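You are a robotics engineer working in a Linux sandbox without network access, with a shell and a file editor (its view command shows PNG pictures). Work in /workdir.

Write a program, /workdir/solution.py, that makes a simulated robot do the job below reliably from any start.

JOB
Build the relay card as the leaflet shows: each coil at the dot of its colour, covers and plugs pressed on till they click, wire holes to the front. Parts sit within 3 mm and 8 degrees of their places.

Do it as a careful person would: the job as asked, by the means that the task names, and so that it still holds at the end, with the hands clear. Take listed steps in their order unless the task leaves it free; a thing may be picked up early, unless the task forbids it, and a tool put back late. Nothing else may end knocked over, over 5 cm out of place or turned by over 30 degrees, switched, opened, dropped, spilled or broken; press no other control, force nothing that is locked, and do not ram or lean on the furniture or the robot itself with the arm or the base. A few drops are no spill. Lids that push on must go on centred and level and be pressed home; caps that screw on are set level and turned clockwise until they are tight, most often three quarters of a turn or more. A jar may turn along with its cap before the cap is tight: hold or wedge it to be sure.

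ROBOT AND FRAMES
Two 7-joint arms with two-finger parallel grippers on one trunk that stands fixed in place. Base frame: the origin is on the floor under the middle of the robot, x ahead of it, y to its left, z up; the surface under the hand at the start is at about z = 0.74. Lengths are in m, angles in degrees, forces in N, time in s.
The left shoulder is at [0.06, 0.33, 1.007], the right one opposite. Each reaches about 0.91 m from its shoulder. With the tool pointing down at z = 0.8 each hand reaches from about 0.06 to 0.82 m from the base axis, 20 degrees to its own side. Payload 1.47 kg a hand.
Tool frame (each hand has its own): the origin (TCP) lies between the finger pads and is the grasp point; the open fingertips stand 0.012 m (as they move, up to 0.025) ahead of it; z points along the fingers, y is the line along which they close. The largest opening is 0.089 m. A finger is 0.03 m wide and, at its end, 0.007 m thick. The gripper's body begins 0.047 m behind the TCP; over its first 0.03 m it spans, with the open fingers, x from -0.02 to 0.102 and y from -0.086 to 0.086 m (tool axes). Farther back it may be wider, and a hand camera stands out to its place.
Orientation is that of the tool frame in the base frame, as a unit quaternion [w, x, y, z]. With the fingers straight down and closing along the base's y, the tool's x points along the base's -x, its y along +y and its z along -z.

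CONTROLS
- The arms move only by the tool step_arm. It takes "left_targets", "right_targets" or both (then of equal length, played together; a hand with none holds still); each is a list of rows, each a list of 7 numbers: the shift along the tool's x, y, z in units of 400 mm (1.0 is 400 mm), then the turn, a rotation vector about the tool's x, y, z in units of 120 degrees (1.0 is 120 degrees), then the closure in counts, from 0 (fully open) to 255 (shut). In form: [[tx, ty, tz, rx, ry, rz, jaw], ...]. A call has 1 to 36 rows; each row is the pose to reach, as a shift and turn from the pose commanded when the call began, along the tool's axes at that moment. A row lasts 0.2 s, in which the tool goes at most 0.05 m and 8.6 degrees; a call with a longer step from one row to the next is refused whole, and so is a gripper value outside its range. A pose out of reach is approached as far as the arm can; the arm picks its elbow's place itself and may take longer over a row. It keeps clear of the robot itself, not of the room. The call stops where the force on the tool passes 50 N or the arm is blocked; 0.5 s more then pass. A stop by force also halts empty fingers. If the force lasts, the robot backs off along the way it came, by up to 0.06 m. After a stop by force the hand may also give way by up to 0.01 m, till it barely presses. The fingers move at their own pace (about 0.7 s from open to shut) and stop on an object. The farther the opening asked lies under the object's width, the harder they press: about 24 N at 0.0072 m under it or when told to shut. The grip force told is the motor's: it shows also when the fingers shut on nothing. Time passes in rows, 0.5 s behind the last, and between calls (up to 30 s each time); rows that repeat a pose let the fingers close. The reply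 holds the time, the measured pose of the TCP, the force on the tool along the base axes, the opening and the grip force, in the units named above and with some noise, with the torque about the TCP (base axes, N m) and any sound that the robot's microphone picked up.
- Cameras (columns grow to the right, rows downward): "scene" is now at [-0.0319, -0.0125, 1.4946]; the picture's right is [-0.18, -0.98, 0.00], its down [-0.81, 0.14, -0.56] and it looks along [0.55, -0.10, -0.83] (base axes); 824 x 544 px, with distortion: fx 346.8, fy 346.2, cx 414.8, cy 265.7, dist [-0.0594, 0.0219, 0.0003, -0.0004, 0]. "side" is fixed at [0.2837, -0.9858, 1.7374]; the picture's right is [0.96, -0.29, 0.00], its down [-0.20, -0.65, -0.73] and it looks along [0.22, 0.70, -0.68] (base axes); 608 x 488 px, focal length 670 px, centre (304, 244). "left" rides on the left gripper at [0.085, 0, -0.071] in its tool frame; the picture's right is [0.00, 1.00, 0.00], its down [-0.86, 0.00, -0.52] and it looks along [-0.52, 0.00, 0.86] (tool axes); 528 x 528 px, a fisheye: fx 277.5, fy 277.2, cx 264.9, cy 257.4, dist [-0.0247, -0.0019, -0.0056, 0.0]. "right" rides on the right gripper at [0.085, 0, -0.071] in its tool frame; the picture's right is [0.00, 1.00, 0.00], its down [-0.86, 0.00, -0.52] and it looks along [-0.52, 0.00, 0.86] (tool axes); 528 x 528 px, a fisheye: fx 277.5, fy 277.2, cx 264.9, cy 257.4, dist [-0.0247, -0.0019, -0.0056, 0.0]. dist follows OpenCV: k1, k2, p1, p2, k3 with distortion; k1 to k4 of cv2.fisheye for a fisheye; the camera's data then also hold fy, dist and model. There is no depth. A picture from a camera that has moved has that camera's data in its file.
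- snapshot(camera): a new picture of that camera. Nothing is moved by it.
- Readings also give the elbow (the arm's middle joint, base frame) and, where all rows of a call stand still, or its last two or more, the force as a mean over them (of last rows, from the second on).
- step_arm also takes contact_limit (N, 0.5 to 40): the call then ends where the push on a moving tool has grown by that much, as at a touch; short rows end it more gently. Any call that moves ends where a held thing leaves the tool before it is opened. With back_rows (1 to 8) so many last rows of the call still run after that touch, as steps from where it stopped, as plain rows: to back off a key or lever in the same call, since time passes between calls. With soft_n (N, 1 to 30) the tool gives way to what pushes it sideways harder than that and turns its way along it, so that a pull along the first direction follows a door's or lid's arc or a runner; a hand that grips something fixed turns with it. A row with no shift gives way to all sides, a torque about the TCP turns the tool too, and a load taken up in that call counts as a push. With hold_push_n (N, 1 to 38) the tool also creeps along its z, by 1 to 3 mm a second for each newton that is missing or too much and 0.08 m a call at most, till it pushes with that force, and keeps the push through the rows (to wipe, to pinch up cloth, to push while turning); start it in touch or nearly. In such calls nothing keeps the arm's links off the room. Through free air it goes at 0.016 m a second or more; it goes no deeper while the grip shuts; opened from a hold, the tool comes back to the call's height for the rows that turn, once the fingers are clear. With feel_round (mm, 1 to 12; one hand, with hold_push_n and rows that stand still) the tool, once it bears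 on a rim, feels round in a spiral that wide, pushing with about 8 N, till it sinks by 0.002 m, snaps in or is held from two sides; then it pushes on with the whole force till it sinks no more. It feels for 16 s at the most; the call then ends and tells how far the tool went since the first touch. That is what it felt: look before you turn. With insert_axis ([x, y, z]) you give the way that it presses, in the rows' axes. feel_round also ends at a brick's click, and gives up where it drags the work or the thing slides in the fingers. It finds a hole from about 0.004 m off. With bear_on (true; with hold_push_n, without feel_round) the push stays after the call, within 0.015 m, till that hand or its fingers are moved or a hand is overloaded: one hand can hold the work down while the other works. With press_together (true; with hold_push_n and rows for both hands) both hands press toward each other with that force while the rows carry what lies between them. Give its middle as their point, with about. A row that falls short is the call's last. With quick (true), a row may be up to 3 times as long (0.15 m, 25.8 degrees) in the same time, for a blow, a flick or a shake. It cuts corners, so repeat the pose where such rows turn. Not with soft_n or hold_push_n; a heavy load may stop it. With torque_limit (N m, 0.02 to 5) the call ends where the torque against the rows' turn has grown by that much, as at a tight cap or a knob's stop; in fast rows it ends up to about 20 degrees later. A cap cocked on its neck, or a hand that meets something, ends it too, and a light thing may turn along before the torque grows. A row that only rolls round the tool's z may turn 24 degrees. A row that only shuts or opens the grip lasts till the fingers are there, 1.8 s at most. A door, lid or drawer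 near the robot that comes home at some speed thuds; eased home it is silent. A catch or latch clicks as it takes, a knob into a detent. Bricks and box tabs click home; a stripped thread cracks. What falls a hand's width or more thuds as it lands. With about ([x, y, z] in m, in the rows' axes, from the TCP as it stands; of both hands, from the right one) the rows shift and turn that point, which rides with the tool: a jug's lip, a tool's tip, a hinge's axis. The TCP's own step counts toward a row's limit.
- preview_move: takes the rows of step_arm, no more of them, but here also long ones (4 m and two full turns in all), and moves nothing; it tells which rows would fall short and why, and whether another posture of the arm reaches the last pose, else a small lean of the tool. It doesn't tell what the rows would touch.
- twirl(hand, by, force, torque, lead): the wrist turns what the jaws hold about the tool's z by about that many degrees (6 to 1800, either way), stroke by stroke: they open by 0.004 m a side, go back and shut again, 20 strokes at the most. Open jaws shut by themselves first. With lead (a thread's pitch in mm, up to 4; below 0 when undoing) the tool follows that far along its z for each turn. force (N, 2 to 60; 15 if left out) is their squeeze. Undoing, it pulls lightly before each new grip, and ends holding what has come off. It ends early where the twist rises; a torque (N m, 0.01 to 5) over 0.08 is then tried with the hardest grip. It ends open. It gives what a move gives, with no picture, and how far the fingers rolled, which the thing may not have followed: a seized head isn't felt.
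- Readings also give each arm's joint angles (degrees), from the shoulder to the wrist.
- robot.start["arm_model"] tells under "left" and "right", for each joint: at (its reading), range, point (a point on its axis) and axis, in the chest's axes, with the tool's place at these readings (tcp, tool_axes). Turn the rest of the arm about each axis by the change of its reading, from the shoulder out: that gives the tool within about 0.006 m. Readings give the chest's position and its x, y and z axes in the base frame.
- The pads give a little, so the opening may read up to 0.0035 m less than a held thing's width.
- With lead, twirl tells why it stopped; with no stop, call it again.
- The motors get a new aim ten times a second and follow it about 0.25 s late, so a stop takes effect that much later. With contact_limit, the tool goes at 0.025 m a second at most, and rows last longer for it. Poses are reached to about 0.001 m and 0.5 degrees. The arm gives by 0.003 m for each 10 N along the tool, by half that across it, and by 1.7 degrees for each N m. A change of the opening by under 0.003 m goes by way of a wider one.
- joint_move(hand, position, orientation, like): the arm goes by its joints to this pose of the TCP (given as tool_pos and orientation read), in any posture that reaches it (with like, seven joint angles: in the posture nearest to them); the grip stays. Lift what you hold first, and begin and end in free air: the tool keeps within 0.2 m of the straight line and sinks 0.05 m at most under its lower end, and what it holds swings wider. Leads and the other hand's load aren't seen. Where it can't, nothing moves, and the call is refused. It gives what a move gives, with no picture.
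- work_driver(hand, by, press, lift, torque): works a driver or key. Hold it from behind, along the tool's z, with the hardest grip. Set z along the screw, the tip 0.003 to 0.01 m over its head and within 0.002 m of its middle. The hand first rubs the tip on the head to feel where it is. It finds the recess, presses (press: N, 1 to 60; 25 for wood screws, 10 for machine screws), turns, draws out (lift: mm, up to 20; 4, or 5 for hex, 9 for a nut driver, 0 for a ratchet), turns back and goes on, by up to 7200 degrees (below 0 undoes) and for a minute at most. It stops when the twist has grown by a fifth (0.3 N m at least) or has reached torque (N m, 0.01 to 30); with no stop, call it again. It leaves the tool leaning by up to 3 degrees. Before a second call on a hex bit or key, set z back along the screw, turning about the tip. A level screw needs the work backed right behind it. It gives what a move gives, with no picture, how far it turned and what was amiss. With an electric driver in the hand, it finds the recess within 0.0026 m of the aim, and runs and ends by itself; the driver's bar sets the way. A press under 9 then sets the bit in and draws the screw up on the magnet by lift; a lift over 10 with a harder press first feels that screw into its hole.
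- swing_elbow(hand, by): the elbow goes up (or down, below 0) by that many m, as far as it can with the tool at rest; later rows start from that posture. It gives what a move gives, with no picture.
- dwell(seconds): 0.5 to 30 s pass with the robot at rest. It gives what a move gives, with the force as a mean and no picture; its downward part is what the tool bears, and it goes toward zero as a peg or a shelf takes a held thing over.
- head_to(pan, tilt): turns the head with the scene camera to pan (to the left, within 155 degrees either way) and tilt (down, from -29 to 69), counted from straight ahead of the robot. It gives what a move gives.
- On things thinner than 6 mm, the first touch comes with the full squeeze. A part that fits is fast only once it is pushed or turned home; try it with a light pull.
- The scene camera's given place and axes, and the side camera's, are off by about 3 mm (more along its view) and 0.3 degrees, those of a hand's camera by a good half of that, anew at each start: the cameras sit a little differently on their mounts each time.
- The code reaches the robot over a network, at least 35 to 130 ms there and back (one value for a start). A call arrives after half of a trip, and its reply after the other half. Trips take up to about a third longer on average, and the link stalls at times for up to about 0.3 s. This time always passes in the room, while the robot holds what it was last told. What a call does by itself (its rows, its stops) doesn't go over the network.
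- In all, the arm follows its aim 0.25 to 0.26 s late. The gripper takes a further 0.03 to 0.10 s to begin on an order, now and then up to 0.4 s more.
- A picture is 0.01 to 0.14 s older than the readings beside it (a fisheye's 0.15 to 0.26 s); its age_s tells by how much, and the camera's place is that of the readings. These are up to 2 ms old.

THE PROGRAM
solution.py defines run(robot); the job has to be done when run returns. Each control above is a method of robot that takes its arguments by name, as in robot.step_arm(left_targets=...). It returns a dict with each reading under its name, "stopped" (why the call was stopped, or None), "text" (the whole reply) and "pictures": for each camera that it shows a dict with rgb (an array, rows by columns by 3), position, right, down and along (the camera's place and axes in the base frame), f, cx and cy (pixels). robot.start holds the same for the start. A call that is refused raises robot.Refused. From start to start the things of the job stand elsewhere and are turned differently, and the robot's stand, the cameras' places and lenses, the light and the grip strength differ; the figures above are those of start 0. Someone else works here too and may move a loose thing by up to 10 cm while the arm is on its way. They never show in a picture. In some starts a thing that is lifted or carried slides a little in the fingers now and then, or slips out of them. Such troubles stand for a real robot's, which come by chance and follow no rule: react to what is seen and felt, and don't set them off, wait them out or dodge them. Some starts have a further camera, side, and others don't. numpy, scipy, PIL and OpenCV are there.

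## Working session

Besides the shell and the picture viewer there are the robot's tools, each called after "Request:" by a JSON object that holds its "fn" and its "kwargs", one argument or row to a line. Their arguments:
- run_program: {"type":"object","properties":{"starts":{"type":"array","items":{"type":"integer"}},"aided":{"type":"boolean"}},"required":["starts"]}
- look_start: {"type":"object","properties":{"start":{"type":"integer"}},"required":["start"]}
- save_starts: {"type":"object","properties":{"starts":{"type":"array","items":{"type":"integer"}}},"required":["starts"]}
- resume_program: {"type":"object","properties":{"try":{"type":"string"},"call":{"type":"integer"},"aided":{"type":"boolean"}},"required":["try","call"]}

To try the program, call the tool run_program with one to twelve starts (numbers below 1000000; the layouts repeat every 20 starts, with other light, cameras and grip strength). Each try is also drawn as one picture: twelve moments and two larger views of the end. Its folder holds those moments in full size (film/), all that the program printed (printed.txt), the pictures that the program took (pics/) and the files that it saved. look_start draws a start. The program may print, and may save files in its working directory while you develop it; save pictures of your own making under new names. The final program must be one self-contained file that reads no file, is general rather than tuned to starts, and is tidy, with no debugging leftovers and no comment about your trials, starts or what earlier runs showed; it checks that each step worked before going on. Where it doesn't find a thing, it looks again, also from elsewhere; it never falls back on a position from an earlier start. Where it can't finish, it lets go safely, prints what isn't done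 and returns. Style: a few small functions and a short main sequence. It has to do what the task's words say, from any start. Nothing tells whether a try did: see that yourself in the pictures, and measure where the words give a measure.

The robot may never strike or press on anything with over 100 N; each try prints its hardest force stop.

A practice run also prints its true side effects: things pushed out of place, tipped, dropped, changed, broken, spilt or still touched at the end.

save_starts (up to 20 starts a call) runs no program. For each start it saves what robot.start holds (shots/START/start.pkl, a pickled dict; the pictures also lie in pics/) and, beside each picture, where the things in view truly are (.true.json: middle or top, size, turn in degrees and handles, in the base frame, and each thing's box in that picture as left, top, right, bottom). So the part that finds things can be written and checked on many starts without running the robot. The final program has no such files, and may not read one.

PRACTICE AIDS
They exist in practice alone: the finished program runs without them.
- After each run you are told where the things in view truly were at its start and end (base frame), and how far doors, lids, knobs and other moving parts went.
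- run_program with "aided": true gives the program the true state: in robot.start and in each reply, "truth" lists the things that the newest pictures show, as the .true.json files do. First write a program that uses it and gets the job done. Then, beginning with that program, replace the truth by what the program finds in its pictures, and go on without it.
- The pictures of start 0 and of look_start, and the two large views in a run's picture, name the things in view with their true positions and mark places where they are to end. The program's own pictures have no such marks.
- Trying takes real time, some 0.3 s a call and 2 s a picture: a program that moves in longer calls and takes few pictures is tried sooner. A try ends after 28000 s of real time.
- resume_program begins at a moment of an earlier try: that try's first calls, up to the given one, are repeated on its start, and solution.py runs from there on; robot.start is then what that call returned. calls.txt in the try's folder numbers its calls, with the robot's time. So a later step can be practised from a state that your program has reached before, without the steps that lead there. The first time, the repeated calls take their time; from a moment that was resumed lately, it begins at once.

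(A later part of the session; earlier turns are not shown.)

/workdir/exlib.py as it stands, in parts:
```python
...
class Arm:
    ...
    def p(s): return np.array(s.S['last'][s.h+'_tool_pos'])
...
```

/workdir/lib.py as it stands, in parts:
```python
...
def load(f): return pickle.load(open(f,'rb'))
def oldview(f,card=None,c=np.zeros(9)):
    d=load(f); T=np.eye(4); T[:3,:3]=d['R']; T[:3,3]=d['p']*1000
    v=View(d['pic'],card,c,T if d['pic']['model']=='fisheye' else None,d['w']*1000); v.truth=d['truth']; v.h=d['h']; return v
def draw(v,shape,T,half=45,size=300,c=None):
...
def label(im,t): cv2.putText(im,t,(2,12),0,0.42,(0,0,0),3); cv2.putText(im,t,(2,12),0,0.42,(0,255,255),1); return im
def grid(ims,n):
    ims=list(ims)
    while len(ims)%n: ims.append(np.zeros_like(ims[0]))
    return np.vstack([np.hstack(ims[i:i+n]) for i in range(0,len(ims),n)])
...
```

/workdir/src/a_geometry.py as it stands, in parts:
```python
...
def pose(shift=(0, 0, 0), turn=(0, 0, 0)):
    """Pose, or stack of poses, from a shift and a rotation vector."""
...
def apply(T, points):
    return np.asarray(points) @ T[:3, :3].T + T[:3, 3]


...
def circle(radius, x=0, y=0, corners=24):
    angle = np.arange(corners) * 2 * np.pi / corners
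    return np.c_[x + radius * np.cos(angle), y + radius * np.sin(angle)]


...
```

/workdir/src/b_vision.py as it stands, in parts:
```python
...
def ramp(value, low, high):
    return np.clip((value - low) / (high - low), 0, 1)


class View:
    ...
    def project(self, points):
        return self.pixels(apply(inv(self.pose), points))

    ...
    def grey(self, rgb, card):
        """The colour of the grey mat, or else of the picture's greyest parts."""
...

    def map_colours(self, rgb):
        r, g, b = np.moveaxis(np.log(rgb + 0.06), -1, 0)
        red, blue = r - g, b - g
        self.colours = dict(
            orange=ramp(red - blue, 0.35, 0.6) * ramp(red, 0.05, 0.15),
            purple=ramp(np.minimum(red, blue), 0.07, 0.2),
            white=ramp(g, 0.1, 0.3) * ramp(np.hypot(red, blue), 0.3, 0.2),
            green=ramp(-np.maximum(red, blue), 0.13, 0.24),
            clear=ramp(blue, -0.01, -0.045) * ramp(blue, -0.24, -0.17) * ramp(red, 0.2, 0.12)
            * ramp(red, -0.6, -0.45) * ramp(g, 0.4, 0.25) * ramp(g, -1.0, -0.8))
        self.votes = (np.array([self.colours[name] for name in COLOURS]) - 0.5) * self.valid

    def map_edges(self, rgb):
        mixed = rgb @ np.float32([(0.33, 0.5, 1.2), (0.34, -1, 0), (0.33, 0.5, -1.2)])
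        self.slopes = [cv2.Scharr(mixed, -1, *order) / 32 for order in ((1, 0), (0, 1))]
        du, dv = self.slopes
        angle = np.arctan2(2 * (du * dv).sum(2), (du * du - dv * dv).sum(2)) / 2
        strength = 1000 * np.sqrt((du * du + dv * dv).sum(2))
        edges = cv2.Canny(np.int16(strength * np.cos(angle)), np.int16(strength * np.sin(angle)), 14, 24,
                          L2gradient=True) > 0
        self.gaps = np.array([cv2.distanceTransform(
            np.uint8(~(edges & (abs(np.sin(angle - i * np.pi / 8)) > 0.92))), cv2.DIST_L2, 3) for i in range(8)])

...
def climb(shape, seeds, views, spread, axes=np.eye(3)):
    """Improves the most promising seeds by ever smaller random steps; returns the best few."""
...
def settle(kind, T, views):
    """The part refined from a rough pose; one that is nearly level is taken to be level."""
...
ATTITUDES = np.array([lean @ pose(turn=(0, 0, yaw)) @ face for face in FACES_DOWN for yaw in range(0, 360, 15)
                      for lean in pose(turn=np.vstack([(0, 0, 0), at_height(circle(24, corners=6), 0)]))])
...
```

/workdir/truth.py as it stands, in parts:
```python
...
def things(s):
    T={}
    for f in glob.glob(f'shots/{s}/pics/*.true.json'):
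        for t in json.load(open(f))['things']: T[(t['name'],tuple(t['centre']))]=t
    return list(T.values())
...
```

```bash
cd /workdir && cat lib.py truth.py t_cal.py t_parts.py exlib.py iktest.py; cat solution.py
```

```text
import glob,pickle,time
for f in sorted(glob.glob('/workdir/src/[a-y]_*.py')): exec(compile(open(f).read(),f,'exec'))
np.set_printoptions(suppress=True,precision=2,linewidth=200)
def load(f): return pickle.load(open(f,'rb'))
def oldview(f,card=None,c=np.zeros(9)):
    d=load(f); T=np.eye(4); T[:3,:3]=d['R']; T[:3,3]=d['p']*1000
    v=View(d['pic'],card,c,T if d['pic']['model']=='fisheye' else None,d['w']*1000); v.truth=d['truth']; v.h=d['h']; return v
def draw(v,shape,T,half=45,size=300,c=None):
    c=v.project(apply(T,shape.middle)) if c is None else c; z=size/2/half
    M=np.array([[z,0,-(c[0]-half)*z],[0,z,-(c[1]-half)*z]],float)
    im=cv2.warpAffine(np.ascontiguousarray(v.picture['rgb'][...,::-1]),M,(size,size),flags=cv2.INTER_CUBIC)
    ok=shape.visible(shape.edges,apply(inv(T),v.pose[:3,3]))
    for u in v.project(apply(T,shape.edges[ok])):
        val=v.valid[int(np.clip(u[1],0,v.valid.shape[0]-1)),int(np.clip(u[0],0,v.valid.shape[1]-1))]; u=(u-c+half)*z
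        cv2.circle(im,(int(u[0]*8),int(u[1]*8)),7,(0,0,255) if val else (255,128,0),-1,cv2.LINE_AA,3)
    return np.ascontiguousarray(im[::-1,::-1])
def label(im,t): cv2.putText(im,t,(2,12),0,0.42,(0,0,0),3); cv2.putText(im,t,(2,12),0,0.42,(0,255,255),1); return im
def grid(ims,n):
    ims=list(ims)
    while len(ims)%n: ims.append(np.zeros_like(ims[0]))
    return np.vstack([np.hstack(ims[i:i+n]) for i in range(0,len(ims),n)])
def compare(p,truth):
    lo=np.min([q.low for q in p.kind.prisms],0); hi=np.max([q.high for q in p.kind.prisms],0); c=apply(p.pose,(lo+hi)/2)
    T=[t for t in truth if t['name'].endswith(p.kind.name)]
    if not T: return None
    t=min(T,key=lambda t:norm(np.array(t['centre'])*1000-c)); e=c-np.array(t['centre'])*1000
    if norm(e)>10: return None
    yaw=np.degrees(np.arctan2(-p.pose[1,1],-p.pose[0,1])); m=180 if p.kind.two_way else 360
    return t,e,(yaw-t['yaw']+m/2)%m-m/2,np.degrees(np.arccos(np.clip(p.pose[2,2],-1,1)))-t['tilt']
import json,glob,numpy as np
def things(s):
    T={}
    for f in glob.glob(f'shots/{s}/pics/*.true.json'):
        for t in json.load(open(f))['things']: T[(t['name'],tuple(t['centre']))]=t
    return list(T.values())
def card(s):
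    from collections import Counter
    c=Counter()
    for t in things(s%20):
        if t['yaw']==-90 and t['tilt']==0:
            offs={'clear':[(a,b) for a in(-40,40) for b in(-210,-280)],'green':[(-140,b) for b in(-80,-130,-180,-230)],'purpl':[(-10,180),(45,235)],'white':[(45,180),(-10,235)]}.get(t['name'][:5],[])
            for a,b in offs: c[(round(t['centre'][0]*1000-a),round(t['centre'][1]*1000-b))]+=1
    x,y=c.most_common(1)[0][0]; return np.array([x-10,y-20,752.1])
import time; t=time.time()
from lib import *
import truth
print('import',time.time()-t,[(k.name,len(k.edges),len(k.points)) for k in KINDS],len(CARD.points))
for s in range(20):
    v=View(load(f'shots/{s}/start.pkl')['pictures']['scene']); C=find_card(v,752)
    print(s,None if C is None else np.r_[C[:2,3]-truth.card(s)[:2],turn_of(C)[2]].round(1),end='; ')
print(); out={}
for s in (0,1,6,7,9,14):
    D=f'runs/004_start{s}/'; C=find_card(oldview(D+'head.pkl'),752)
    print('leaflet',[tuple((inv(C)@T)[:2,3].round().astype(int).tolist()) for T,_ in find_leaflet(oldview(D+'head.pkl',C),C)])
    for h in 'lr':
        t=time.time(); V=[oldview(D+f'{h}c{i}.pkl',C) for i in range(4)]; t1=time.time()
        c,T=calibrate(V,C); out[s,h]=c,T
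        print(s,h,c,T[:3,3]-truth.card(s),turn_of(T)[2].round(2),round(t1-t,2),round(time.time()-t1,2))
pickle.dump(out,open('cal4.pkl','wb'))
from lib import *
import sys
cal=load('cal4.pkl'); ims=[]; mode=sys.argv[1]; E={}
for s in map(int,sys.argv[2:]):
    D=f'runs/004_start{s}/'; T0=sorted(load(D+'head.pkl')['truth'],key=lambda t:t['centre'][1])
    import truth; T0=sorted(truth.things(s),key=lambda t:t['centre'][1])
    groups=[[f,f[:-5]+'1.pkl'] for f in sorted(glob.glob(D+'i*_0.pkl'))] if mode=='i' else [[D+f'{h}s{i}.pkl' for i in range(4)] for h in 'lr']
    for fs in groups:
        h=load(fs[0])['h'][0]; c,C=cal[s,h]; V=[oldview(f,C,c) for f in fs]; TT=V[-1].truth+T0
        if mode=='i':
            m=(V[0].pose[:3,3]+V[1].pose[:3,3])/2; m=m+65*unit(V[0].pose[:3,2]*[1,1,0]); m=apply(inv(C),m); area=[(m[0]-40,m[0]+40),(m[1]-40,m[1]+40)]
        else: area=[(-250,160),(-20,400) if h=='l' else (-400,20)]
        t=time.time(); P=find_parts(V,C,area); t=time.time()-t; got=[]
        for p in P:
            r=compare(p,TT); rel=apply(inv(C),p.middle).round()
            bad=r is None or abs(r[1]).max()>(1.5 if mode=='i' else 3) or abs(r[2])>(4 if mode=='i' else 8) and abs(r[0]['tilt']-90)>5 or abs(r[3])>(4 if mode=='i' else 10) or p.score<0.45
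            if r: got.append(r[0]['centre']); E.setdefault(p.kind.name,[]).append([*r[1],r[2] if r[0]['tilt']<80 else 0,r[3],p.score])
            if bad:
                print(fs[0][9:],p.kind.name,rel,round(p.score,2),r and (r[1].round(1),round(r[2],1),round(r[3],1),r[0]['tilt']),'t',round(t,1))
                ims+=[label(draw(v,p.kind,p.pose,p.kind.grip.max()*0.9+14,195),f'{s} {p.kind.name} {p.score:.2f}') for v in sorted(V,key=lambda v:norm(v.pose[:3,3]-p.middle))[:2]]
        for tt in V[-1].truth:
            q=apply(inv(C),np.array(tt['centre'])*1000)
            if area[0][0]+8<q[0]<area[0][1]-8 and area[1][0]+8<q[1]<area[1][1]-8 and tt['centre'] not in got: print(fs[0][9:],'MISSED',tt['name'],q.round())
for k,v in E.items(): print(k,len(v),'mean',np.mean(v,0),'sd',np.std(v,0),'min score',np.min(v,0)[-1].round(2))
if ims: cv2.imwrite(f'v/{mode}{sys.argv[2]}.png',grid(ims[:48],8))
import numpy as np, cv2, pickle, time
from scipy.spatial.transform import Rotation as Rot
def quat2R(q): return Rot.from_quat([q[1],q[2],q[3],q[0]]).as_matrix()
def Rz(a): return Rot.from_euler('z',a,degrees=True).as_matrix()
def Ry(a): return Rot.from_euler('y',a,degrees=True).as_matrix()
def Rx(a): return Rot.from_euler('x',a,degrees=True).as_matrix()
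DOWN=np.diag([-1.,1,-1])
def split(R):
    x,y,z,w=Rot.from_matrix(R@DOWN.T).as_quat(); yaw=(np.degrees(2*np.arctan2(z,w))+180)%360-180
    return Rot.from_matrix(R@DOWN.T@Rz(-yaw)).as_rotvec(),yaw
class Arm:
    def __init__(s,robot,h,S): s.r=robot; s.h=h; s.S=S; s.jaw=0; s.sg=1 if h=='left' else -1
    @property
    def p(s): return np.array(s.S['last'][s.h+'_tool_pos'])
    @property
    def R(s): return quat2R(s.S['last'][s.h+'_orientation'])
    def go(s,p=None,R=None,jaw=None,step=0.03,hold=2,**k):
        p=s.p if p is None else np.array(p,float); R=s.R if R is None else R
        if jaw is not None: s.jaw=jaw
        t0,y0=split(s.R); t1,y1=split(R)
        az=lambda p: np.degrees(np.arctan2(p[1]-s.sg*.33,p[0]-.06))
        j7=s.S['last'][s.h+'_joint angles'][6]
        y1=min((y1-360,y1,y1+360),key=lambda y: abs(j7+s.sg*(y-y0-az(p)+az(s.p))))
        ang=abs(y1-y0)+np.degrees(np.linalg.norm(t1-t0))
        n=int(max(1,np.ceil(np.linalg.norm(p-s.p)/step),np.ceil(ang/8)))
        p0=s.p
        poses=[(p0+(p-p0)*u,Rot.from_rotvec(t0+(t1-t0)*u).as_matrix()@Rz(y0+(y1-y0)*u)@DOWN) for u in list(np.arange(1,n)/n)+[1-0.3/n]+[1]*(1+hold)]
        while poses:
            rows=[[*(s.R.T@(a-s.p)/0.4),*(np.degrees(Rot.from_matrix(s.R.T@b).as_rotvec())/120),s.jaw] for a,b in poses[:30]]; poses=poses[30:]
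            rows=[[*(np.array(rows[0][:6])/2),s.jaw]]+rows
            o=s.r.step_arm(**{s.h+'_targets':[[float(v) for v in r] for r in rows]},**k); s.S['last']=o
        print(s.h,'go',np.round(p,4),'err',np.round((s.p-p)*1000,1),np.round(np.degrees(Rot.from_matrix(s.R@R.T).as_rotvec()),2),o['stopped'],'F',o[s.h+'_contact_force'],'w',o[s.h+'_gripper_width'],o[s.h+'_gripper_force'],'J',o[s.h+'_joint angles'], o['clock'])
        return o
    def view(s,name,P,yaw,el,d=0.15,off=0):
        # camera at distance d from P, ray el degrees from the vertical; tool tilts when el-off differs from 0..
        R=Rz(yaw)@Ry(-off)@DOWN
        ray=Rz(yaw)@np.array([np.sin(np.radians(el)),0,-np.cos(np.radians(el))])
        p=np.array(P)-ray*d-R@[0.085,0,-0.071]
        assert p[2]>0.805,(name,p)
        s.go(p,R); s.snap(name)
    def snap(s,name,cam=None):
        o=s.r.snapshot(camera=cam or s.h)
        pic=o['pictures'][cam or s.h]
        pickle.dump(dict(pic=pic,p=s.p,R=s.R,truth=o.get('truth'),w=s.S['last'][s.h+'_gripper_width'],h=s.h,last={k:v for k,v in s.S['last'].items() if k!='pictures'}),open(name+'.pkl','wb'))
        return o
from exlib import *
st=pickle.load(open('shots/8/start.pkl','rb'))
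def fk(m,q):
    R=np.eye(3); t=np.zeros(3); ax=[];pt=[]
    for a,p,d in zip(np.array(m['axis']),np.array(m['point']),np.radians(q-np.array(m['at']))):
        ax.append(R@a); pt.append(R@p+t)
        r=cv2.Rodrigues(a*d)[0]; t=t+R@(p-r@p); R=R@r
    P=R@m['tcp']+t; ax=np.array(ax)
    return P+[0,0,1.007],R@np.array(m['tool_axes']).T,np.vstack([np.cross(ax,P-np.array(pt)).T,ax.T])
def follow(m,q,p,R,W=np.ones(7)):
    p0,R0,_=fk(m,q); w=Rot.from_matrix(R@R0.T).as_rotvec()
    for s in np.linspace(0,1,12)[1:]:
        for it in range(4):
            a,b,J=fk(m,q)
            e=np.r_[p0+(p-p0)*s-a,Rot.from_matrix(Rot.from_rotvec(w*s).as_matrix()@R0@b.T).as_rotvec()]
            J=J*W
            q=q+np.degrees(W*(J.T@np.linalg.solve(J@J.T+1e-5*np.eye(6),e)))
    return q
if __name__=='__main__':
  O=np.array([0.45,-0.1,0.749])
  seq={'left':[([0.35,0.3,1.0],DOWN,[28.8, -39.1, -18.3, 143.6, -11.9, 74.4, -162.3]),([0.46,0.12,0.81],DOWN,[40.3, 11.2, -12.5, 131.7, 3.8, 37.6, -154.9]),([0.46,0.14,0.80],Ry(-30)@DOWN,[68.7, 11.3, -47.9, 144.2, -87.1, 3.2, -70.1]),([0.294,0.047,0.80],DOWN,[74.4, -1.4, -24.5, 150.8, -0.7, 30.3, -129.6]),([0.294,0.047,0.79],Ry(-35)@DOWN,[73.2, 0.0, -13.5, 155.1, -80.3, 30.2, -46.7])],
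  'right':[(O+[0.03,-0.05,0.2],Ry(-20)@DOWN,[86.9, -22.2, -57.5, 136.6, -41.7, 45.2, -124.2]),(O+[0.03,-0.13,0.2],Ry(-20)@DOWN,[76.4, -34.5, -56.9, 142.2, -49.5, 47.9, -129.0]),(O+[0.03,0.03,0.2],Ry(-20)@DOWN,[96.4, -8.0, -59.9, 129.4, -28.6, 41.9, -124.5]),(O+[0.01,-0.03,0.07],DOWN,[83.7, 17.6, -57.3, 132.1, 22.9, 40.3, -170.0])]}
  for h in seq:
    m=st['arm_model'][h]; q=np.array(m['at'])
    for p,R,J in seq[h]:
        print(h,np.round(follow(m,q,np.array(p),R),1),J, np.round((fk(m,np.array(J))[0]-p)*1000,1)); q=np.array(J)
import numpy as np, cv2, pickle, time
from scipy.spatial.transform import Rotation as Rot
def quat2R(q): return Rot.from_quat([q[1],q[2],q[3],q[0]]).as_matrix()
def Rz(a): return Rot.from_euler('z',a,degrees=True).as_matrix()
def Ry(a): return Rot.from_euler('y',a,degrees=True).as_matrix()
def Rx(a): return Rot.from_euler('x',a,degrees=True).as_matrix()
DOWN=np.diag([-1.,1,-1])
def split(R):
    x,y,z,w=Rot.from_matrix(R@DOWN.T).as_quat(); yaw=(np.degrees(2*np.arctan2(z,w))+180)%360-180
    return Rot.from_matrix(R@DOWN.T@Rz(-yaw)).as_rotvec(),yaw
class Arm:
    def __init__(s,robot,h,S): s.r=robot; s.h=h; s.S=S; s.jaw=0; s.sg=1 if h=='left' else -1
    @property
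    def p(s): return np.array(s.S['last'][s.h+'_tool_pos'])
    @property
    def R(s): return quat2R(s.S['last'][s.h+'_orientation'])
    def go(s,p=None,R=None,jaw=None,step=0.03,hold=2,**k):
        p=s.p if p is None else np.array(p,float); R=s.R if R is None else R
        if jaw is not None: s.jaw=jaw
        t0,y0=split(s.R); t1,y1=split(R)
        az=lambda p: np.degrees(np.arctan2(p[1]-s.sg*.33,p[0]-.06))
        j7=s.S['last'][s.h+'_joint angles'][6]
        y1=min((y1-360,y1,y1+360),key=lambda y: abs(j7+s.sg*(y-y0-az(p)+az(s.p))))
        ang=abs(y1-y0)+np.degrees(np.linalg.norm(t1-t0))
        n=int(max(1,np.ceil(np.linalg.norm(p-s.p)/step),np.ceil(ang/8)))
        p0=s.p
        poses=[(p0+(p-p0)*u,Rot.from_rotvec(t0+(t1-t0)*u).as_matrix()@Rz(y0+(y1-y0)*u)@DOWN) for u in list(np.arange(1,n)/n)+[1-0.3/n]+[1]*(1+hold)]
        while poses:
            rows=[[*(s.R.T@(a-s.p)/0.4),*(np.degrees(Rot.from_matrix(s.R.T@b).as_rotvec())/120),s.jaw] for a,b in poses[:30]]; poses=poses[30:]
            rows=[[*(np.array(rows[0][:6])/2),s.jaw]]+rows
            o=s.r.step_arm(**{s.h+'_targets':[[float(v) for v in r] for r in rows]},**k); s.S['last']=o
        print(s.h,'go',np.round(p,4),'err',np.round((s.p-p)*1000,1),np.round(np.degrees(Rot.from_matrix(s.R@R.T).as_rotvec()),2),o['stopped'],'F',o[s.h+'_contact_force'],'w',o[s.h+'_gripper_width'],o[s.h+'_gripper_force'],'J',o[s.h+'_joint angles'], o['clock'])
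        return o
    def view(s,name,P,yaw,el,d=0.15,off=0):
        # camera at distance d from P, ray el degrees from the vertical; tool tilts when el-off differs from 0..
        R=Rz(yaw)@Ry(-off)@DOWN
        ray=Rz(yaw)@np.array([np.sin(np.radians(el)),0,-np.cos(np.radians(el))])
        p=np.array(P)-ray*d-R@[0.085,0,-0.071]
        assert p[2]>0.805,(name,p)
        s.go(p,R); s.snap(name)
    def snap(s,name,cam=None):
        o=s.r.snapshot(camera=cam or s.h)
        pic=o['pictures'][cam or s.h]
        pickle.dump(dict(pic=pic,p=s.p,R=s.R,truth=o.get('truth'),w=s.S['last'][s.h+'_gripper_width'],h=s.h,last={k:v for k,v in s.S['last'].items() if k!='pictures'}),open(name+'.pkl','wb'))
        return o
import io,contextlib
def cardof(T):
    from collections import Counter
    c=Counter()
    for t in T:
        if t['yaw']==-90 and t['tilt']==0:
            offs={'clear':[(a,b) for a in(-40,40) for b in(-210,-280)],'green':[(-140,b) for b in(-80,-130,-180,-230)],'purpl':[(-10,180),(45,235)],'white':[(45,180),(-10,235)]}.get(t['name'][:5],[])
            for a,b in offs: c[(round(t['centre'][0]*1000-a),round(t['centre'][1]*1000-b))]+=1
    x,y=c.most_common(1)[0][0]; return np.array([x-10,y-20,752.1])/1000
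def run(robot):
    t=time.time(); a=np.random.rand(2000000).astype(np.float32); t=time.process_time()
    for i in range(20): np.arctan2(a,a+1)
    print('cpu',time.process_time()-t); t=time.time()
    with open('log.txt','w') as f, contextlib.redirect_stdout(f): run2(robot)
    print('real',time.time()-t)
def run2(robot):
    S={'last':robot.start}; L=Arm(robot,'left',S); R=Arm(robot,'right',S)
    T=robot.start['truth']; O=cardof(T)
    def park(A): A.go([0.35,A.sg*0.45,1.0],Rz(A.sg*90)@DOWN,hold=0,step=0.045)
    def reset(A):
        q=S['last'][A.h+'_joint angles']; az=np.degrees(np.arctan2(A.p[1]-A.sg*.33,A.p[0]-.06))
        try:
            o=robot.joint_move(hand=A.h,position=list(map(float,A.p)),orientation=S['last'][A.h+'_orientation'],like=[float(-A.sg*az),0,0,q[3],0,q[5],q[6]]); S['last']=o
            print('reset',q,o[A.h+'_joint angles'],o['clock'],o['stopped'])
        except robot.Refused as e: print('refused',e)
    park(L); park(R)
    for A in (L,R):
        o=robot.swing_elbow(hand=A.h,by=0.2); S['last']=o; print('swing',o[A.h+'_joint angles'],o['clock'],o['stopped'])
        reset(A)
    L.snap('head','scene')
    for A in (L,R):
        h=A.h[0]
        A.go(O+[-0.05,A.sg*0.1,0.15],Rz(A.sg*40)@DOWN,hold=0,step=0.045)
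        for i,(yaw,el,d,off) in enumerate([(20,15,0.17,0),(90,45,0.19,25),(180,15,0.17,0),(260,45,0.19,25)]):
            A.view(h+'c%d'%i,O,A.sg*yaw,el,d,off)
        for i,(x,y) in enumerate([(40,60),(-120,60),(-120,220),(40,220)]):
            A.view(h+'s%d'%i,O+[x/1000,A.sg*y/1000,0],A.sg*90,0,0.22)
        reset(A)
        seen=set()
        for k,t in enumerate(sorted(T,key=lambda t:t['centre'][1])):
            c=np.array(t['centre'])
            if (c[1]-O[1])*A.sg<0: continue
            if t['yaw']==-90 and t['tilt']==0:
                if t['name'] in seen: continue
                seen.add(t['name'])
            yaw=A.sg*90 if c[0]-O[0]<0.06 else A.sg*35
            for i,lat in enumerate((-0.055,0.055)):
                Q=Rz(yaw)@DOWN; cam=np.r_[c[:2],0.902+(0.02 if 'cover' in t['name'] else 0)]+Rz(yaw)@[-0.065,lat,0]
                A.go(cam-Q@[0.085,0,-0.071],Q,step=0.04); A.snap('i%02d_%d'%(k,i))
        park(A)
```

View /workdir/start0/pics/000_scene.png

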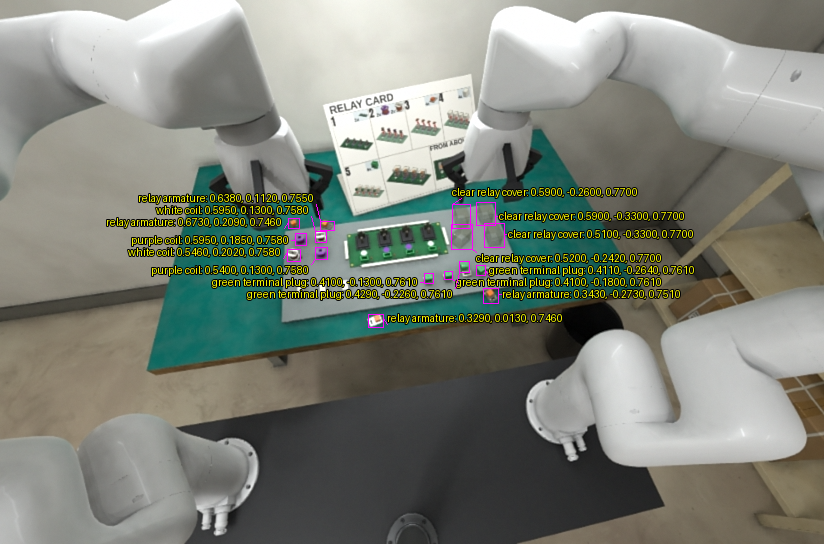

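```bash
cd /workdir && ls v runs runs/004_start1 && cat t_maps.py && python -c "
import pickle
s=pickle.load(open('shots/0/start.pkl','rb'))
print(s.keys()); print(s['arm_model']); print(s['text'])"
```

```text
runs:
002_start8
003_start2
004_start0
004_start1
004_start14
004_start6
004_start7
004_start9

runs/004_start1:
calls.txt
film
film.png
head.pkl
i00_0.pkl
i00_1.pkl
i04_0.pkl
i04_1.pkl
i05_0.pkl
i05_1.pkl
i06_0.pkl
i06_1.pkl
i08_0.pkl
i08_1.pkl
i09_0.pkl
i09_1.pkl
i10_0.pkl
i10_1.pkl
i11_0.pkl
i11_1.pkl
i12_0.pkl
i12_1.pkl
i15_0.pkl
i15_1.pkl
lc0.pkl
lc1.pkl
lc2.pkl
lc3.pkl
log.txt
ls0.pkl
ls1.pkl
ls2.pkl
ls3.pkl
pics
printed.txt
rc0.pkl
rc1.pkl
rc2.pkl
rc3.pkl
rs0.pkl
rs1.pkl
rs2.pkl
rs3.pkl
solution.py

v:
a.png
b.png
i0.png
i7.png
from lib import *
cal=load('cal4.pkl')
def maps(v,P,names,half=60,size=260):
    c=v.project(P); z=size/2/half; M=np.array([[z,0,-(c[0]-half)*z],[0,z,-(c[1]-half)*z]],float)
    w=lambda a,f=cv2.INTER_LINEAR: cv2.warpAffine(np.ascontiguousarray(a),M,(size,size),flags=f)[::-1,::-1]
    return [w(v.picture['rgb'][...,::-1]),w(np.uint8(255*np.dstack([v.colours[n] for n in names]))),w(np.uint8(255*np.dstack([v.gaps.min(0)==0]*3)),0)]
if __name__=='__main__':
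  ims=[]
  for s,h,n,P,names,half in [(1,'r','i05',(-145,-179,4),['white','green','clear'],50),(9,'l','i13',(-20,256,5),['white','purple','orange'],50),(0,'r','i05',(-20,-172,18),['white','green','clear'],100),(6,'l','i11',(104,211,5),['white','purple','orange'],90)]:
    c,C=cal[s,h]
    for i in (0,1): ims+=maps(oldview(f'runs/004_start{s}/{n}_{i}.pkl',C,c),apply(C,P),names,half)
  cv2.imwrite('v/a.png',grid(ims,6))
dict_keys(['stopped', 'text', 'clock', 'left_tool_pos', 'left_orientation', 'left_contact_force', 'left_ft_torque', 'left_gripper_width', 'left_gripper_force', 'left_joint angles', 'left_elbow', 'right_tool_pos', 'right_orientation', 'right_contact_force', 'right_ft_torque', 'right_gripper_width', 'right_gripper_force', 'right_joint angles', 'right_elbow', 'chest position', 'chest axes', 'head pan, tilt', 'pictures', 'arm_model'])
{'left': {'at': [60.65, -20.87, -21.42, 115.87, -7.52, 83.72, -138.62], 'range': [[-175.0, 175.0], [-116.0, 118.0], [-175.0, 175.0], [-3.0, 181.0], [-175.0, 175.0], [-95.0, 178.0], [-175.0, 175.0]], 'point': [[0.06, 0.33, 0.0], [0.06, 0.33, 0.0], [0.0089, 0.421, 0.2738], [0.0479, 0.3906, 0.2912], [0.3165, 0.1677, 0.3301], [0.3165, 0.1677, 0.3301], [0.3736, 0.1175, 0.2331]], 'axis': [[0.0, 0.0, -1.0], [0.8717, 0.4901, 0.0], [0.1746, -0.3105, -0.9344], [0.6443, 0.7537, -0.1301], [-0.7462, 0.6567, 0.1093], [0.6607, 0.7507, 0.0], [0.0, 0.0, 1.0]], 'slides': [False, False, False, False, False, False, False], 'tcp': [0.3736, 0.1175, 0.0833], 'tool_axes': [[-1.0, -0.0004, 0.0], [-0.0004, 1.0, 0.0], [0.0, 0.0, -1.0]]}, 'right': {'at': [77.48, -36.83, -45.3, 124.76, -25.43, 83.67, -138.49], 'range': [[-175.0, 175.0], [-116.0, 118.0], [-175.0, 175.0], [-3.0, 181.0], [-175.0, 175.0], [-95.0, 178.0], [-175.0, 175.0]], 'point': [[0.06, -0.33,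 0.0], [0.06, -0.33, 0.0], [0.0219, -0.5015, 0.2345], [0.0648, -0.4807, 0.2567], [0.3475, -0.2749, 0.2886], [0.3475, -0.2749, 0.2886], [0.4045, -0.2246, 0.1916]], 'axis': [[0.0, 0.0, 1.0], [-0.9762, 0.2167, 0.0], [-0.1299, -0.5852, 0.8004], [-0.5634, 0.7079, 0.4261], [0.7444, 0.6586, -0.11], [-0.6627, 0.7489, -0.0008], [0.0008, -0.0004, -1.0]], 'slides': [False, False, False, False, False, False, False], 'tcp': [0.4046, -0.2246, 0.0418], 'tool_axes': [[-1.0, 0.0001, -0.0008], [0.0001, 1.0, -0.0004], [0.0008, -0.0004, -1.0]]}}
clock: 0.0
left_tool_pos: [0.3735, 0.1178, 1.0903]
left_orientation: [0.0, 0.0, 1.0, 0.0]
left_contact_force: [0.2, -0.2, -0.3]
left_ft_torque: [0.02, 0.02, 0.01]
left_gripper_width: 0.089
left_gripper_force: 0.1
left_joint angles: [60.7, -20.9, -21.4, 115.9, -7.5, 83.7, -138.6]
left_elbow: [0.0495, 0.392, 1.2976]
right_tool_pos: [0.4048, -0.2245, 1.0488]
right_orientation: [0.0, 0.0, 1.0, 0.0]
right_contact_force: [-0.1, 0.3, -0.4]
right_ft_torque: [-0.03, -0.01, -0.01]
right_gripper_width: 0.0886
right_gripper_force: 0.1
right_joint angles: [77.5, -36.8, -45.3, 124.8, -25.4, 83.7, -138.5]
right_elbow: [0.067, -0.4802, 1.2627]
chest position: [-0.0001, -0.0002, 1.0069]
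chest axes: [[1.0, 0.0004, 0.0], [-0.0004, 1.0, 0.0], [0.0, 0.0, 1.0]]
head pan, tilt: [-10.1, 55.8]
```

```bash
cd /workdir && cat > t_col.py <<'E'
from lib import *
cal=load('cal4.pkl')
ims=[]
for s,n in [(0,'rs3'),(9,'rs3'),(14,'rs3'),(7,'rs2')]:
    c,C=cal[s,n[0]]; v=oldview(f'runs/004_start{s}/{n}.pkl',C,c)
    rgb=v.picture['rgb'].astype(np.float32); rgb=cv2.GaussianBlur(rgb/v.grey(rgb,C),(0,0),0.8)
    r,g,b=np.moveaxis(np.log(rgb+0.06),-1,0)
    cm=lambda a,lo,hi: cv2.applyColorMap(np.uint8(255*ramp(a,lo,hi)),cv2.COLORMAP_JET)
    ims+=[a[130:480,70:460][::-1,::-1] for a in [v.picture['rgb'][...,::-1],cm(r-b,-0.2,0.2),cm(g-(r+b)/2,-0.1,0.3),cm(g,-0.6,0.6)]]
cv2.imwrite('v/a.png',grid(ims,4))
E
python t_col.py; grep -m12 "left go" runs/004_start1/log.txt | cut -c1-150; python -c "
import pickle
d=pickle.load(open('runs/004_start1/lc1.pkl','rb')); print(d['last']['text']); print({k:v for k,v in d['pic'].items() if k!='rgb'})"
```

```text
left go [0.35 0.45 1.  ] err [-0.5 -0.3  0.2] [-0.16  0.    0.16] None F [-0.1, 1.3, 0.5] w 0.089 0.0 J [3.8, -34.9, -21.5, 140.4, -12.4, 73.1, -100.3
left go [0.49   0.13   0.9021] err [ 0.1  1.5 -0.1] [-0.11 -0.04 -0.01] None F [-0.8, 0.1, -0.3] w 0.089 0.1 J [3.9, 5.3, 21.3, 122.3, -2.4, 52.6, -11
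left go [0.5785 0.044  0.8453] err [ 0.4 -0.3 -0.2] [0.43 0.19 0.28] None F [0.4, 0.1, -0.3] w 0.089 0.3 J [9.2, 33.2, 24.0, 94.9, -16.0, 55.6, -120.8
left go [0.54   0.0027 0.858 ] err [-0.2 -0.2  1. ] [-0.5  -0.12 -0.19] None F [0.0, 0.2, -1.0] w 0.089 0.1 J [36.9, 41.1, 6.7, 76.2, -22.6, 81.0, -40
left go [0.499  0.03   0.8453] err [ 0.   0.4 -0.3] [ 0.11 -0.11 -0.34] None F [0.3, 0.1, 0.3] w 0.089 0.0 J [35.6, 20.0, -1.4, 112.2, 0.4, 47.7, 33.8
left go [0.5447 0.0569 0.858 ] err [-0.   0.  -0.3] [ 0.26 -0.05  0.12] None F [-0.3, -0.2, -0.1] w 0.089 0.1 J [26.5, 21.2, -5.1, 111.0, 35.9, 48.3, 
left go [0.58   0.175  0.9011] err [-0.2 -0.4 -0.2] [-0.24  0.24  0.16] None F [-0.6, 0.8, -0.7] w 0.089 0.1 J [12.8, 17.6, 4.2, 105.7, -1.1, 57.0, -7
left go [0.42   0.175  0.9011] err [0.5 0.3 0.2] [0.24 0.08 0.16] None F [0.8, 0.1, 0.8] w 0.089 0.0 J [15.5, -9.7, 7.6, 138.8, 1.4, 51.0, -67.7] 40.3
left go [0.42   0.335  0.9011] err [ 0.5  0.1 -0.8] [-0.   -0.16  0.  ] None F [0.4, 0.2, 0.0] w 0.089 0.0 J [6.0, -16.1, -6.6, 145.2, -2.3, 50.8, -88
left go [0.58   0.335  0.9011] err [-0.5 -0.5 -0.6] [-0.   -0.16  0.  ] None F [-0.1, 1.1, 0.9] w 0.089 0.0 J [5.8, 13.3, -6.8, 111.8, 1.9, 54.9, -91.
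left go [0.461 0.066 0.831] err [-0.6 -0.8 -0.5] [-0.   -0.16  0.  ] None F [0.3, 0.4, 0.5] w 0.089 0.0 J [21.1, 13.4, 12.7, 125.0, -4.4, 41.9, -53.3]
left go [0.351 0.066 0.831] err [1.4 1.3 0.9] [-0.08  0.08  0.16] None F [-0.1, 0.3, -0.2] w 0.089 0.1 J [24.6, -1.4, 17.3, 143.4, 1.0, 38.0, -48.8] 5
clock: 21.6
left_tool_pos: [0.5398, 0.0025, 0.859]
left_orientation: [0.151, -0.69, 0.692, 0.149]
left_contact_force: [0.0, 0.2, -1.0]
left_mean force: [0.0, 0.31, -0.06]
left_ft_torque: [0.05, 0.01, -0.01]
left_gripper_width: 0.089
left_gripper_force: 0.1
left_joint angles: [36.9, 41.1, 6.7, 76.2, -22.6, 81.0, -40.4]
left_elbow: [0.2418, 0.1856, 1.1942]
right_tool_pos: [0.3496, -0.45, 1.0006]
right_orientation: [0.001, 0.707, 0.707, 0.001]
right_contact_force: [0.0, -0.1, 1.0]
right_mean force: [0.12, 0.1, 0.01]
right_ft_torque: [-0.01, 0.01, 0.01]
right_gripper_width: 0.0888
right_gripper_force: 0.0
right_joint angles: [-20.2, -32.3, -1.9, 140.8, -1.0, 71.4, -111.5]
right_elbow: [-0.0459, -0.2949, 1.2816]
left joints allow a turn about the tool's z of: [140.0, -250.0]
chest position: [-0.0, -0.0, 1.007]
chest axes: [[1.0, 0.0, 0.0], [0.0, 1.0, 0.0], [0.0, 0.0, 1.0]]
head pan, tilt: [5.3, 55.3]
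{'position': array([ 0.5388, -0.1047,  0.8877]), 'right': array([-1.    ,  0.0056, -0.0013]), 'down': array([0.0021, 0.5637, 0.826 ]), 'along': array([ 0.0054,  0.8259, -0.5637]), 'f': 277.5, 'cx': 264.9, 'cy': 257.4, 'fy': 277.2, 'dist': array([-0.0247, -0.0019, -0.0056,  0.    ]), 'model': 'fisheye', 'age_s': 0.253}
```

View /workdir/v/a.png

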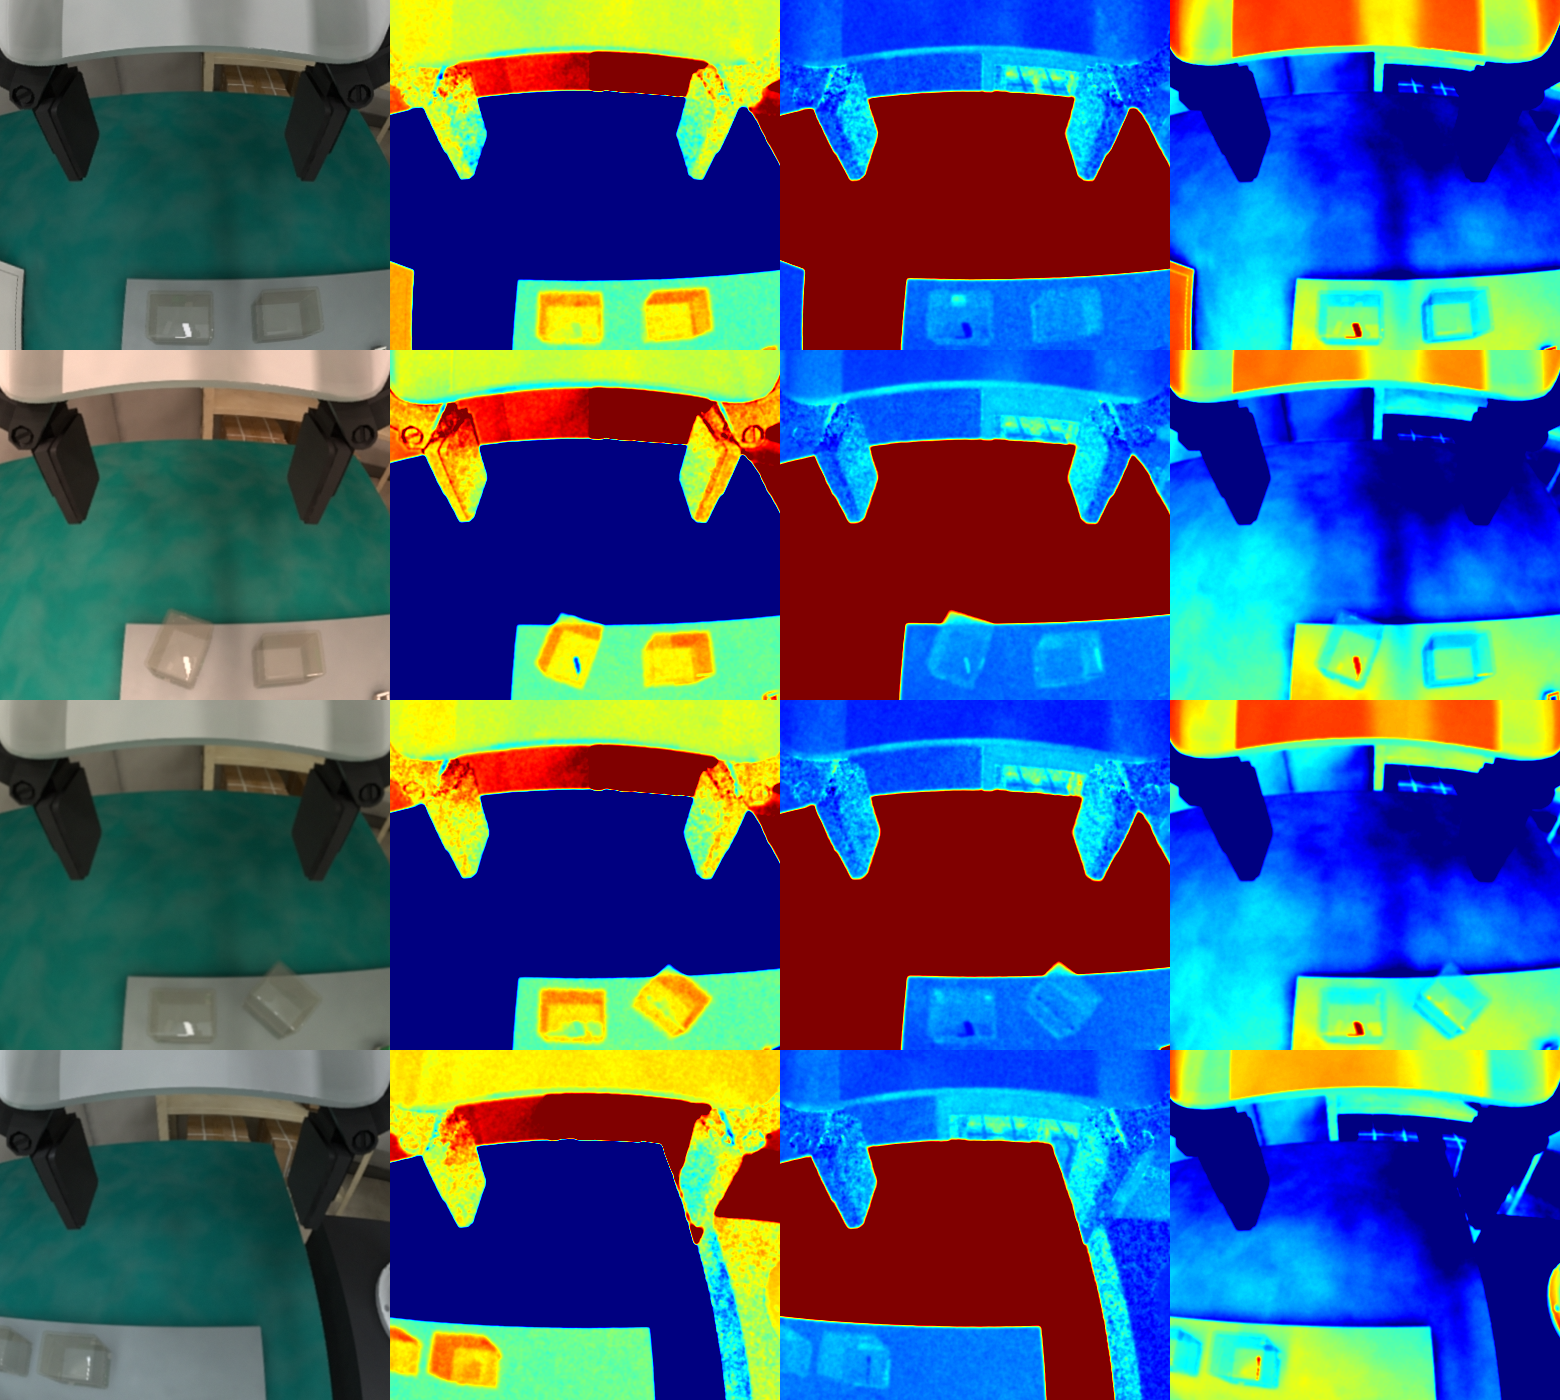

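```bash
cd /workdir && python - <<'E'
s=open('src/b_vision.py').read()
a=s.index("    def map_colours"); b=s.index("    def map_edges")
s=s[:a]+'''    def map_colours(self, rgb):
        r, g, b = np.moveaxis(np.log(cv2.GaussianBlur(rgb, (0, 0), 0.6) + 0.06), -1, 0)
        red, blue, warm = r - g, b - g, r - b
        around = cv2.morphologyEx(np.maximum(g, 0), cv2.MORPH_OPEN, np.ones((71, 71)))
        self.colours = dict(
            orange=ramp(warm, 0.35, 0.6) * ramp(red, 0.05, 0.15),
            purple=ramp(np.minimum(red, blue), 0.07, 0.2),
            white=ramp(g - around, 0.08, 0.18) * ramp(np.hypot(red, blue), 0.3, 0.2),
            green=ramp(-np.maximum(red, blue), 0.13, 0.24),
            clear=ramp(abs(warm), 0.025, 0.055) * ramp(abs(warm + 0.17), 0.47, 0.39)
            * ramp(abs(blue + 0.1), 0.14, 0.09) * ramp(abs(g + 0.3), 0.7, 0.55))
        self.votes = (np.array([self.colours[name] for name in COLOURS]) - 0.5) * self.valid

'''+s[b:]
open('src/b_vision.py','w').write(s)
E
cat > t_plug.py <<'E'
from lib import *
cal=load('cal4.pkl'); ims=[]
for s in (1,7,9):
    c,C=cal[s,'r']
    import truth
    T0=sorted(truth.things(s),key=lambda t:t['centre'][1])
    k,t=[(k,t) for k,t in enumerate(T0) if 'plug' in t['name'] and t['tilt']>60][0]
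    V=[oldview(f'runs/004_start{s}/i{k:02d}_{i}.pkl',C,c) for i in (0,1)]
    spot=np.array(t['centre'])*1000; kind=PLUG
    seeds = pose(spot) @ ATTITUDES @ pose(-kind.middle); up=ATTITUDES[:,2,2]
    for sel in (up>0.99,ATTITUDES[:,2,0]>0.99,ATTITUDES[:,2,0]<-0.99):
        P=max((settle(kind,T,V) for T in climb(kind,seeds[sel],V,(2.5,2.5,2.5,0,0,8))[:4]),key=lambda p:p.score)
        print(s,t['tilt'],t['size'],round(P.score,2),apply(inv(C),P.middle))
        ims+=[label(draw(v,kind,P.pose,32,260),f'{s} {P.score:.2f}') for v in V]
cv2.imwrite('v/a.png',grid(ims,6))
E
python t_plug.py
```

```text
1 90 [0.018, 0.015, 0.024] 0.59 [-145.11 -175.03    4.56]
1 90 [0.018, 0.015, 0.024] 0.8 [-145.14 -175.19    4.9 ]
1 90 [0.018, 0.015, 0.024] 0.65 [-145.04 -175.31    5.11]
7 90 [0.018, 0.015, 0.024] 0.53 [-116.51  -79.57    4.36]
7 90 [0.018, 0.015, 0.024] 0.71 [-116.68  -79.32    4.67]
7 90 [0.018, 0.015, 0.024] 0.56 [-116.45  -79.7     5.08]
9 90 [0.018, 0.015, 0.024] 0.62 [-161.18 -205.45    3.63]
9 90 [0.018, 0.015, 0.024] 0.77 [-161.08 -205.44    4.05]
9 90 [0.018, 0.015, 0.024] 0.59 [-160.86 -205.12    4.58]
```

View /workdir/v/a.png

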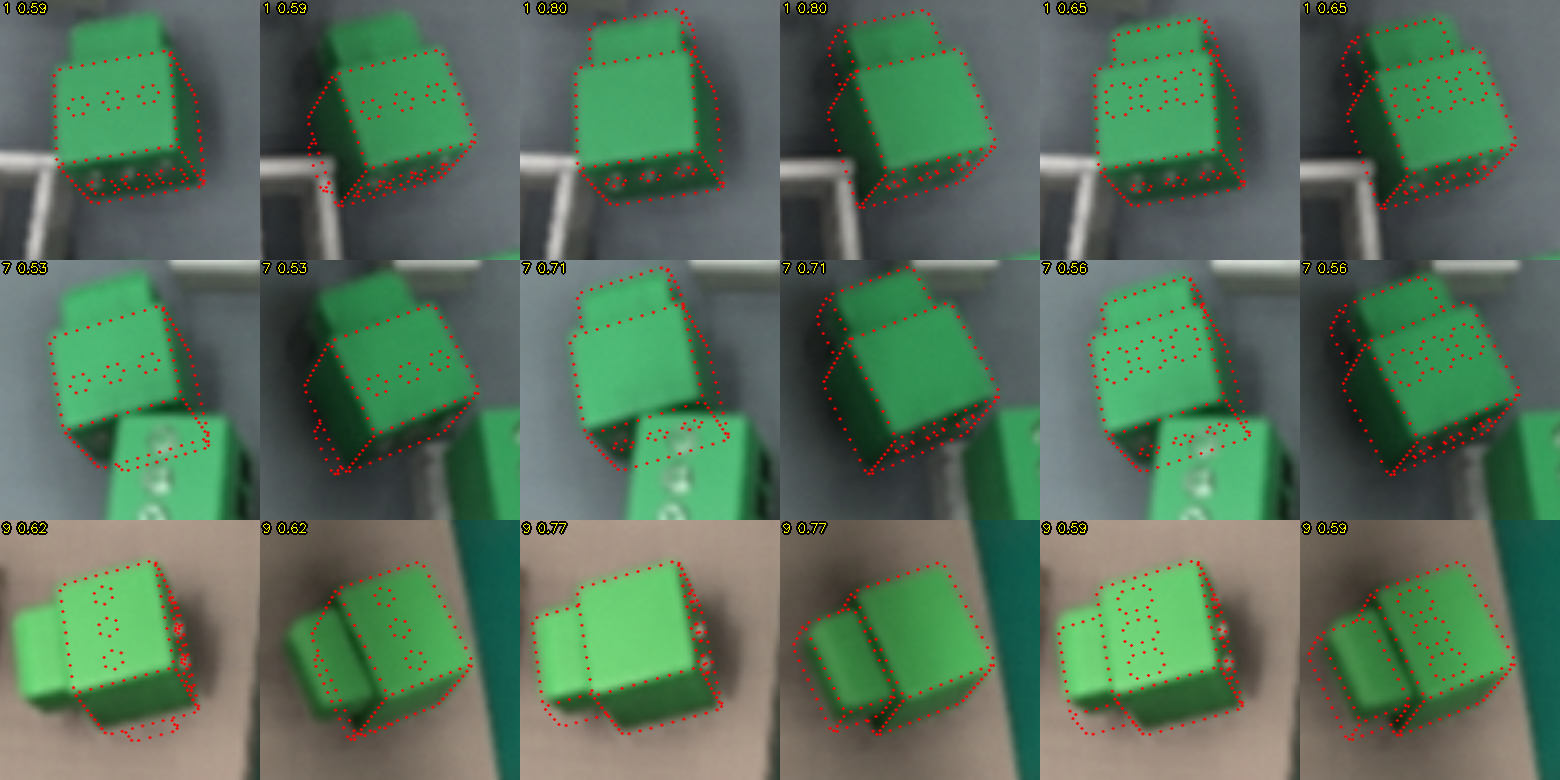

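```bash
cd /workdir && cat > t_plug2.py <<'E'
from lib import *
import truth
cal=load('cal4.pkl'); ims=[]; S=[]
for s in (1,7,9):
    c,C=cal[s,'r']
    T0=sorted(truth.things(s),key=lambda t:t['centre'][1])
    k,t=[(k,t) for k,t in enumerate(T0) if 'plug' in t['name'] and t['tilt']>60][0]
    V=[oldview(f'runs/004_start{s}/i{k:02d}_{i}.pkl',C,c) for i in (0,1)]
    spot=np.array(t['centre'])*1000; kind=PLUG
    seeds = pose(spot) @ ATTITUDES @ pose(-kind.middle)
    P=max((settle(kind,T,V) for T in climb(kind,seeds[ATTITUDES[:,2,0]>0.99],V,(2.5,2.5,2.5,0,0,8))[:4]),key=lambda p:p.score)
    S.append((V,P.pose))
    for v in V:
        c=v.project(P.middle); half=34; z=520/2/half; M=np.array([[z,0,-(c[0]-half)*z],[0,z,-(c[1]-half)*z]],float)
        im=cv2.warpAffine(np.ascontiguousarray(v.picture['rgb'][...,::-1]),M,(520,520),flags=cv2.INTER_CUBIC)
        im=np.uint8(255*(im/255)**0.55)
        for p in np.vstack([PLUG.prisms[1].foot,PLUG.prisms[1].head,PLUG.prisms[0].foot,PLUG.prisms[0].head]):
            u=(v.project(apply(P.pose,p))-c+half)*z; cv2.circle(im,(int(u[0]),int(u[1])),2,(0,0,255),-1)
        ims.append(im[::-1,::-1])
cv2.imwrite('v/a.png',grid(ims,3))
E
python t_plug2.py
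```

```text
(no output)
```

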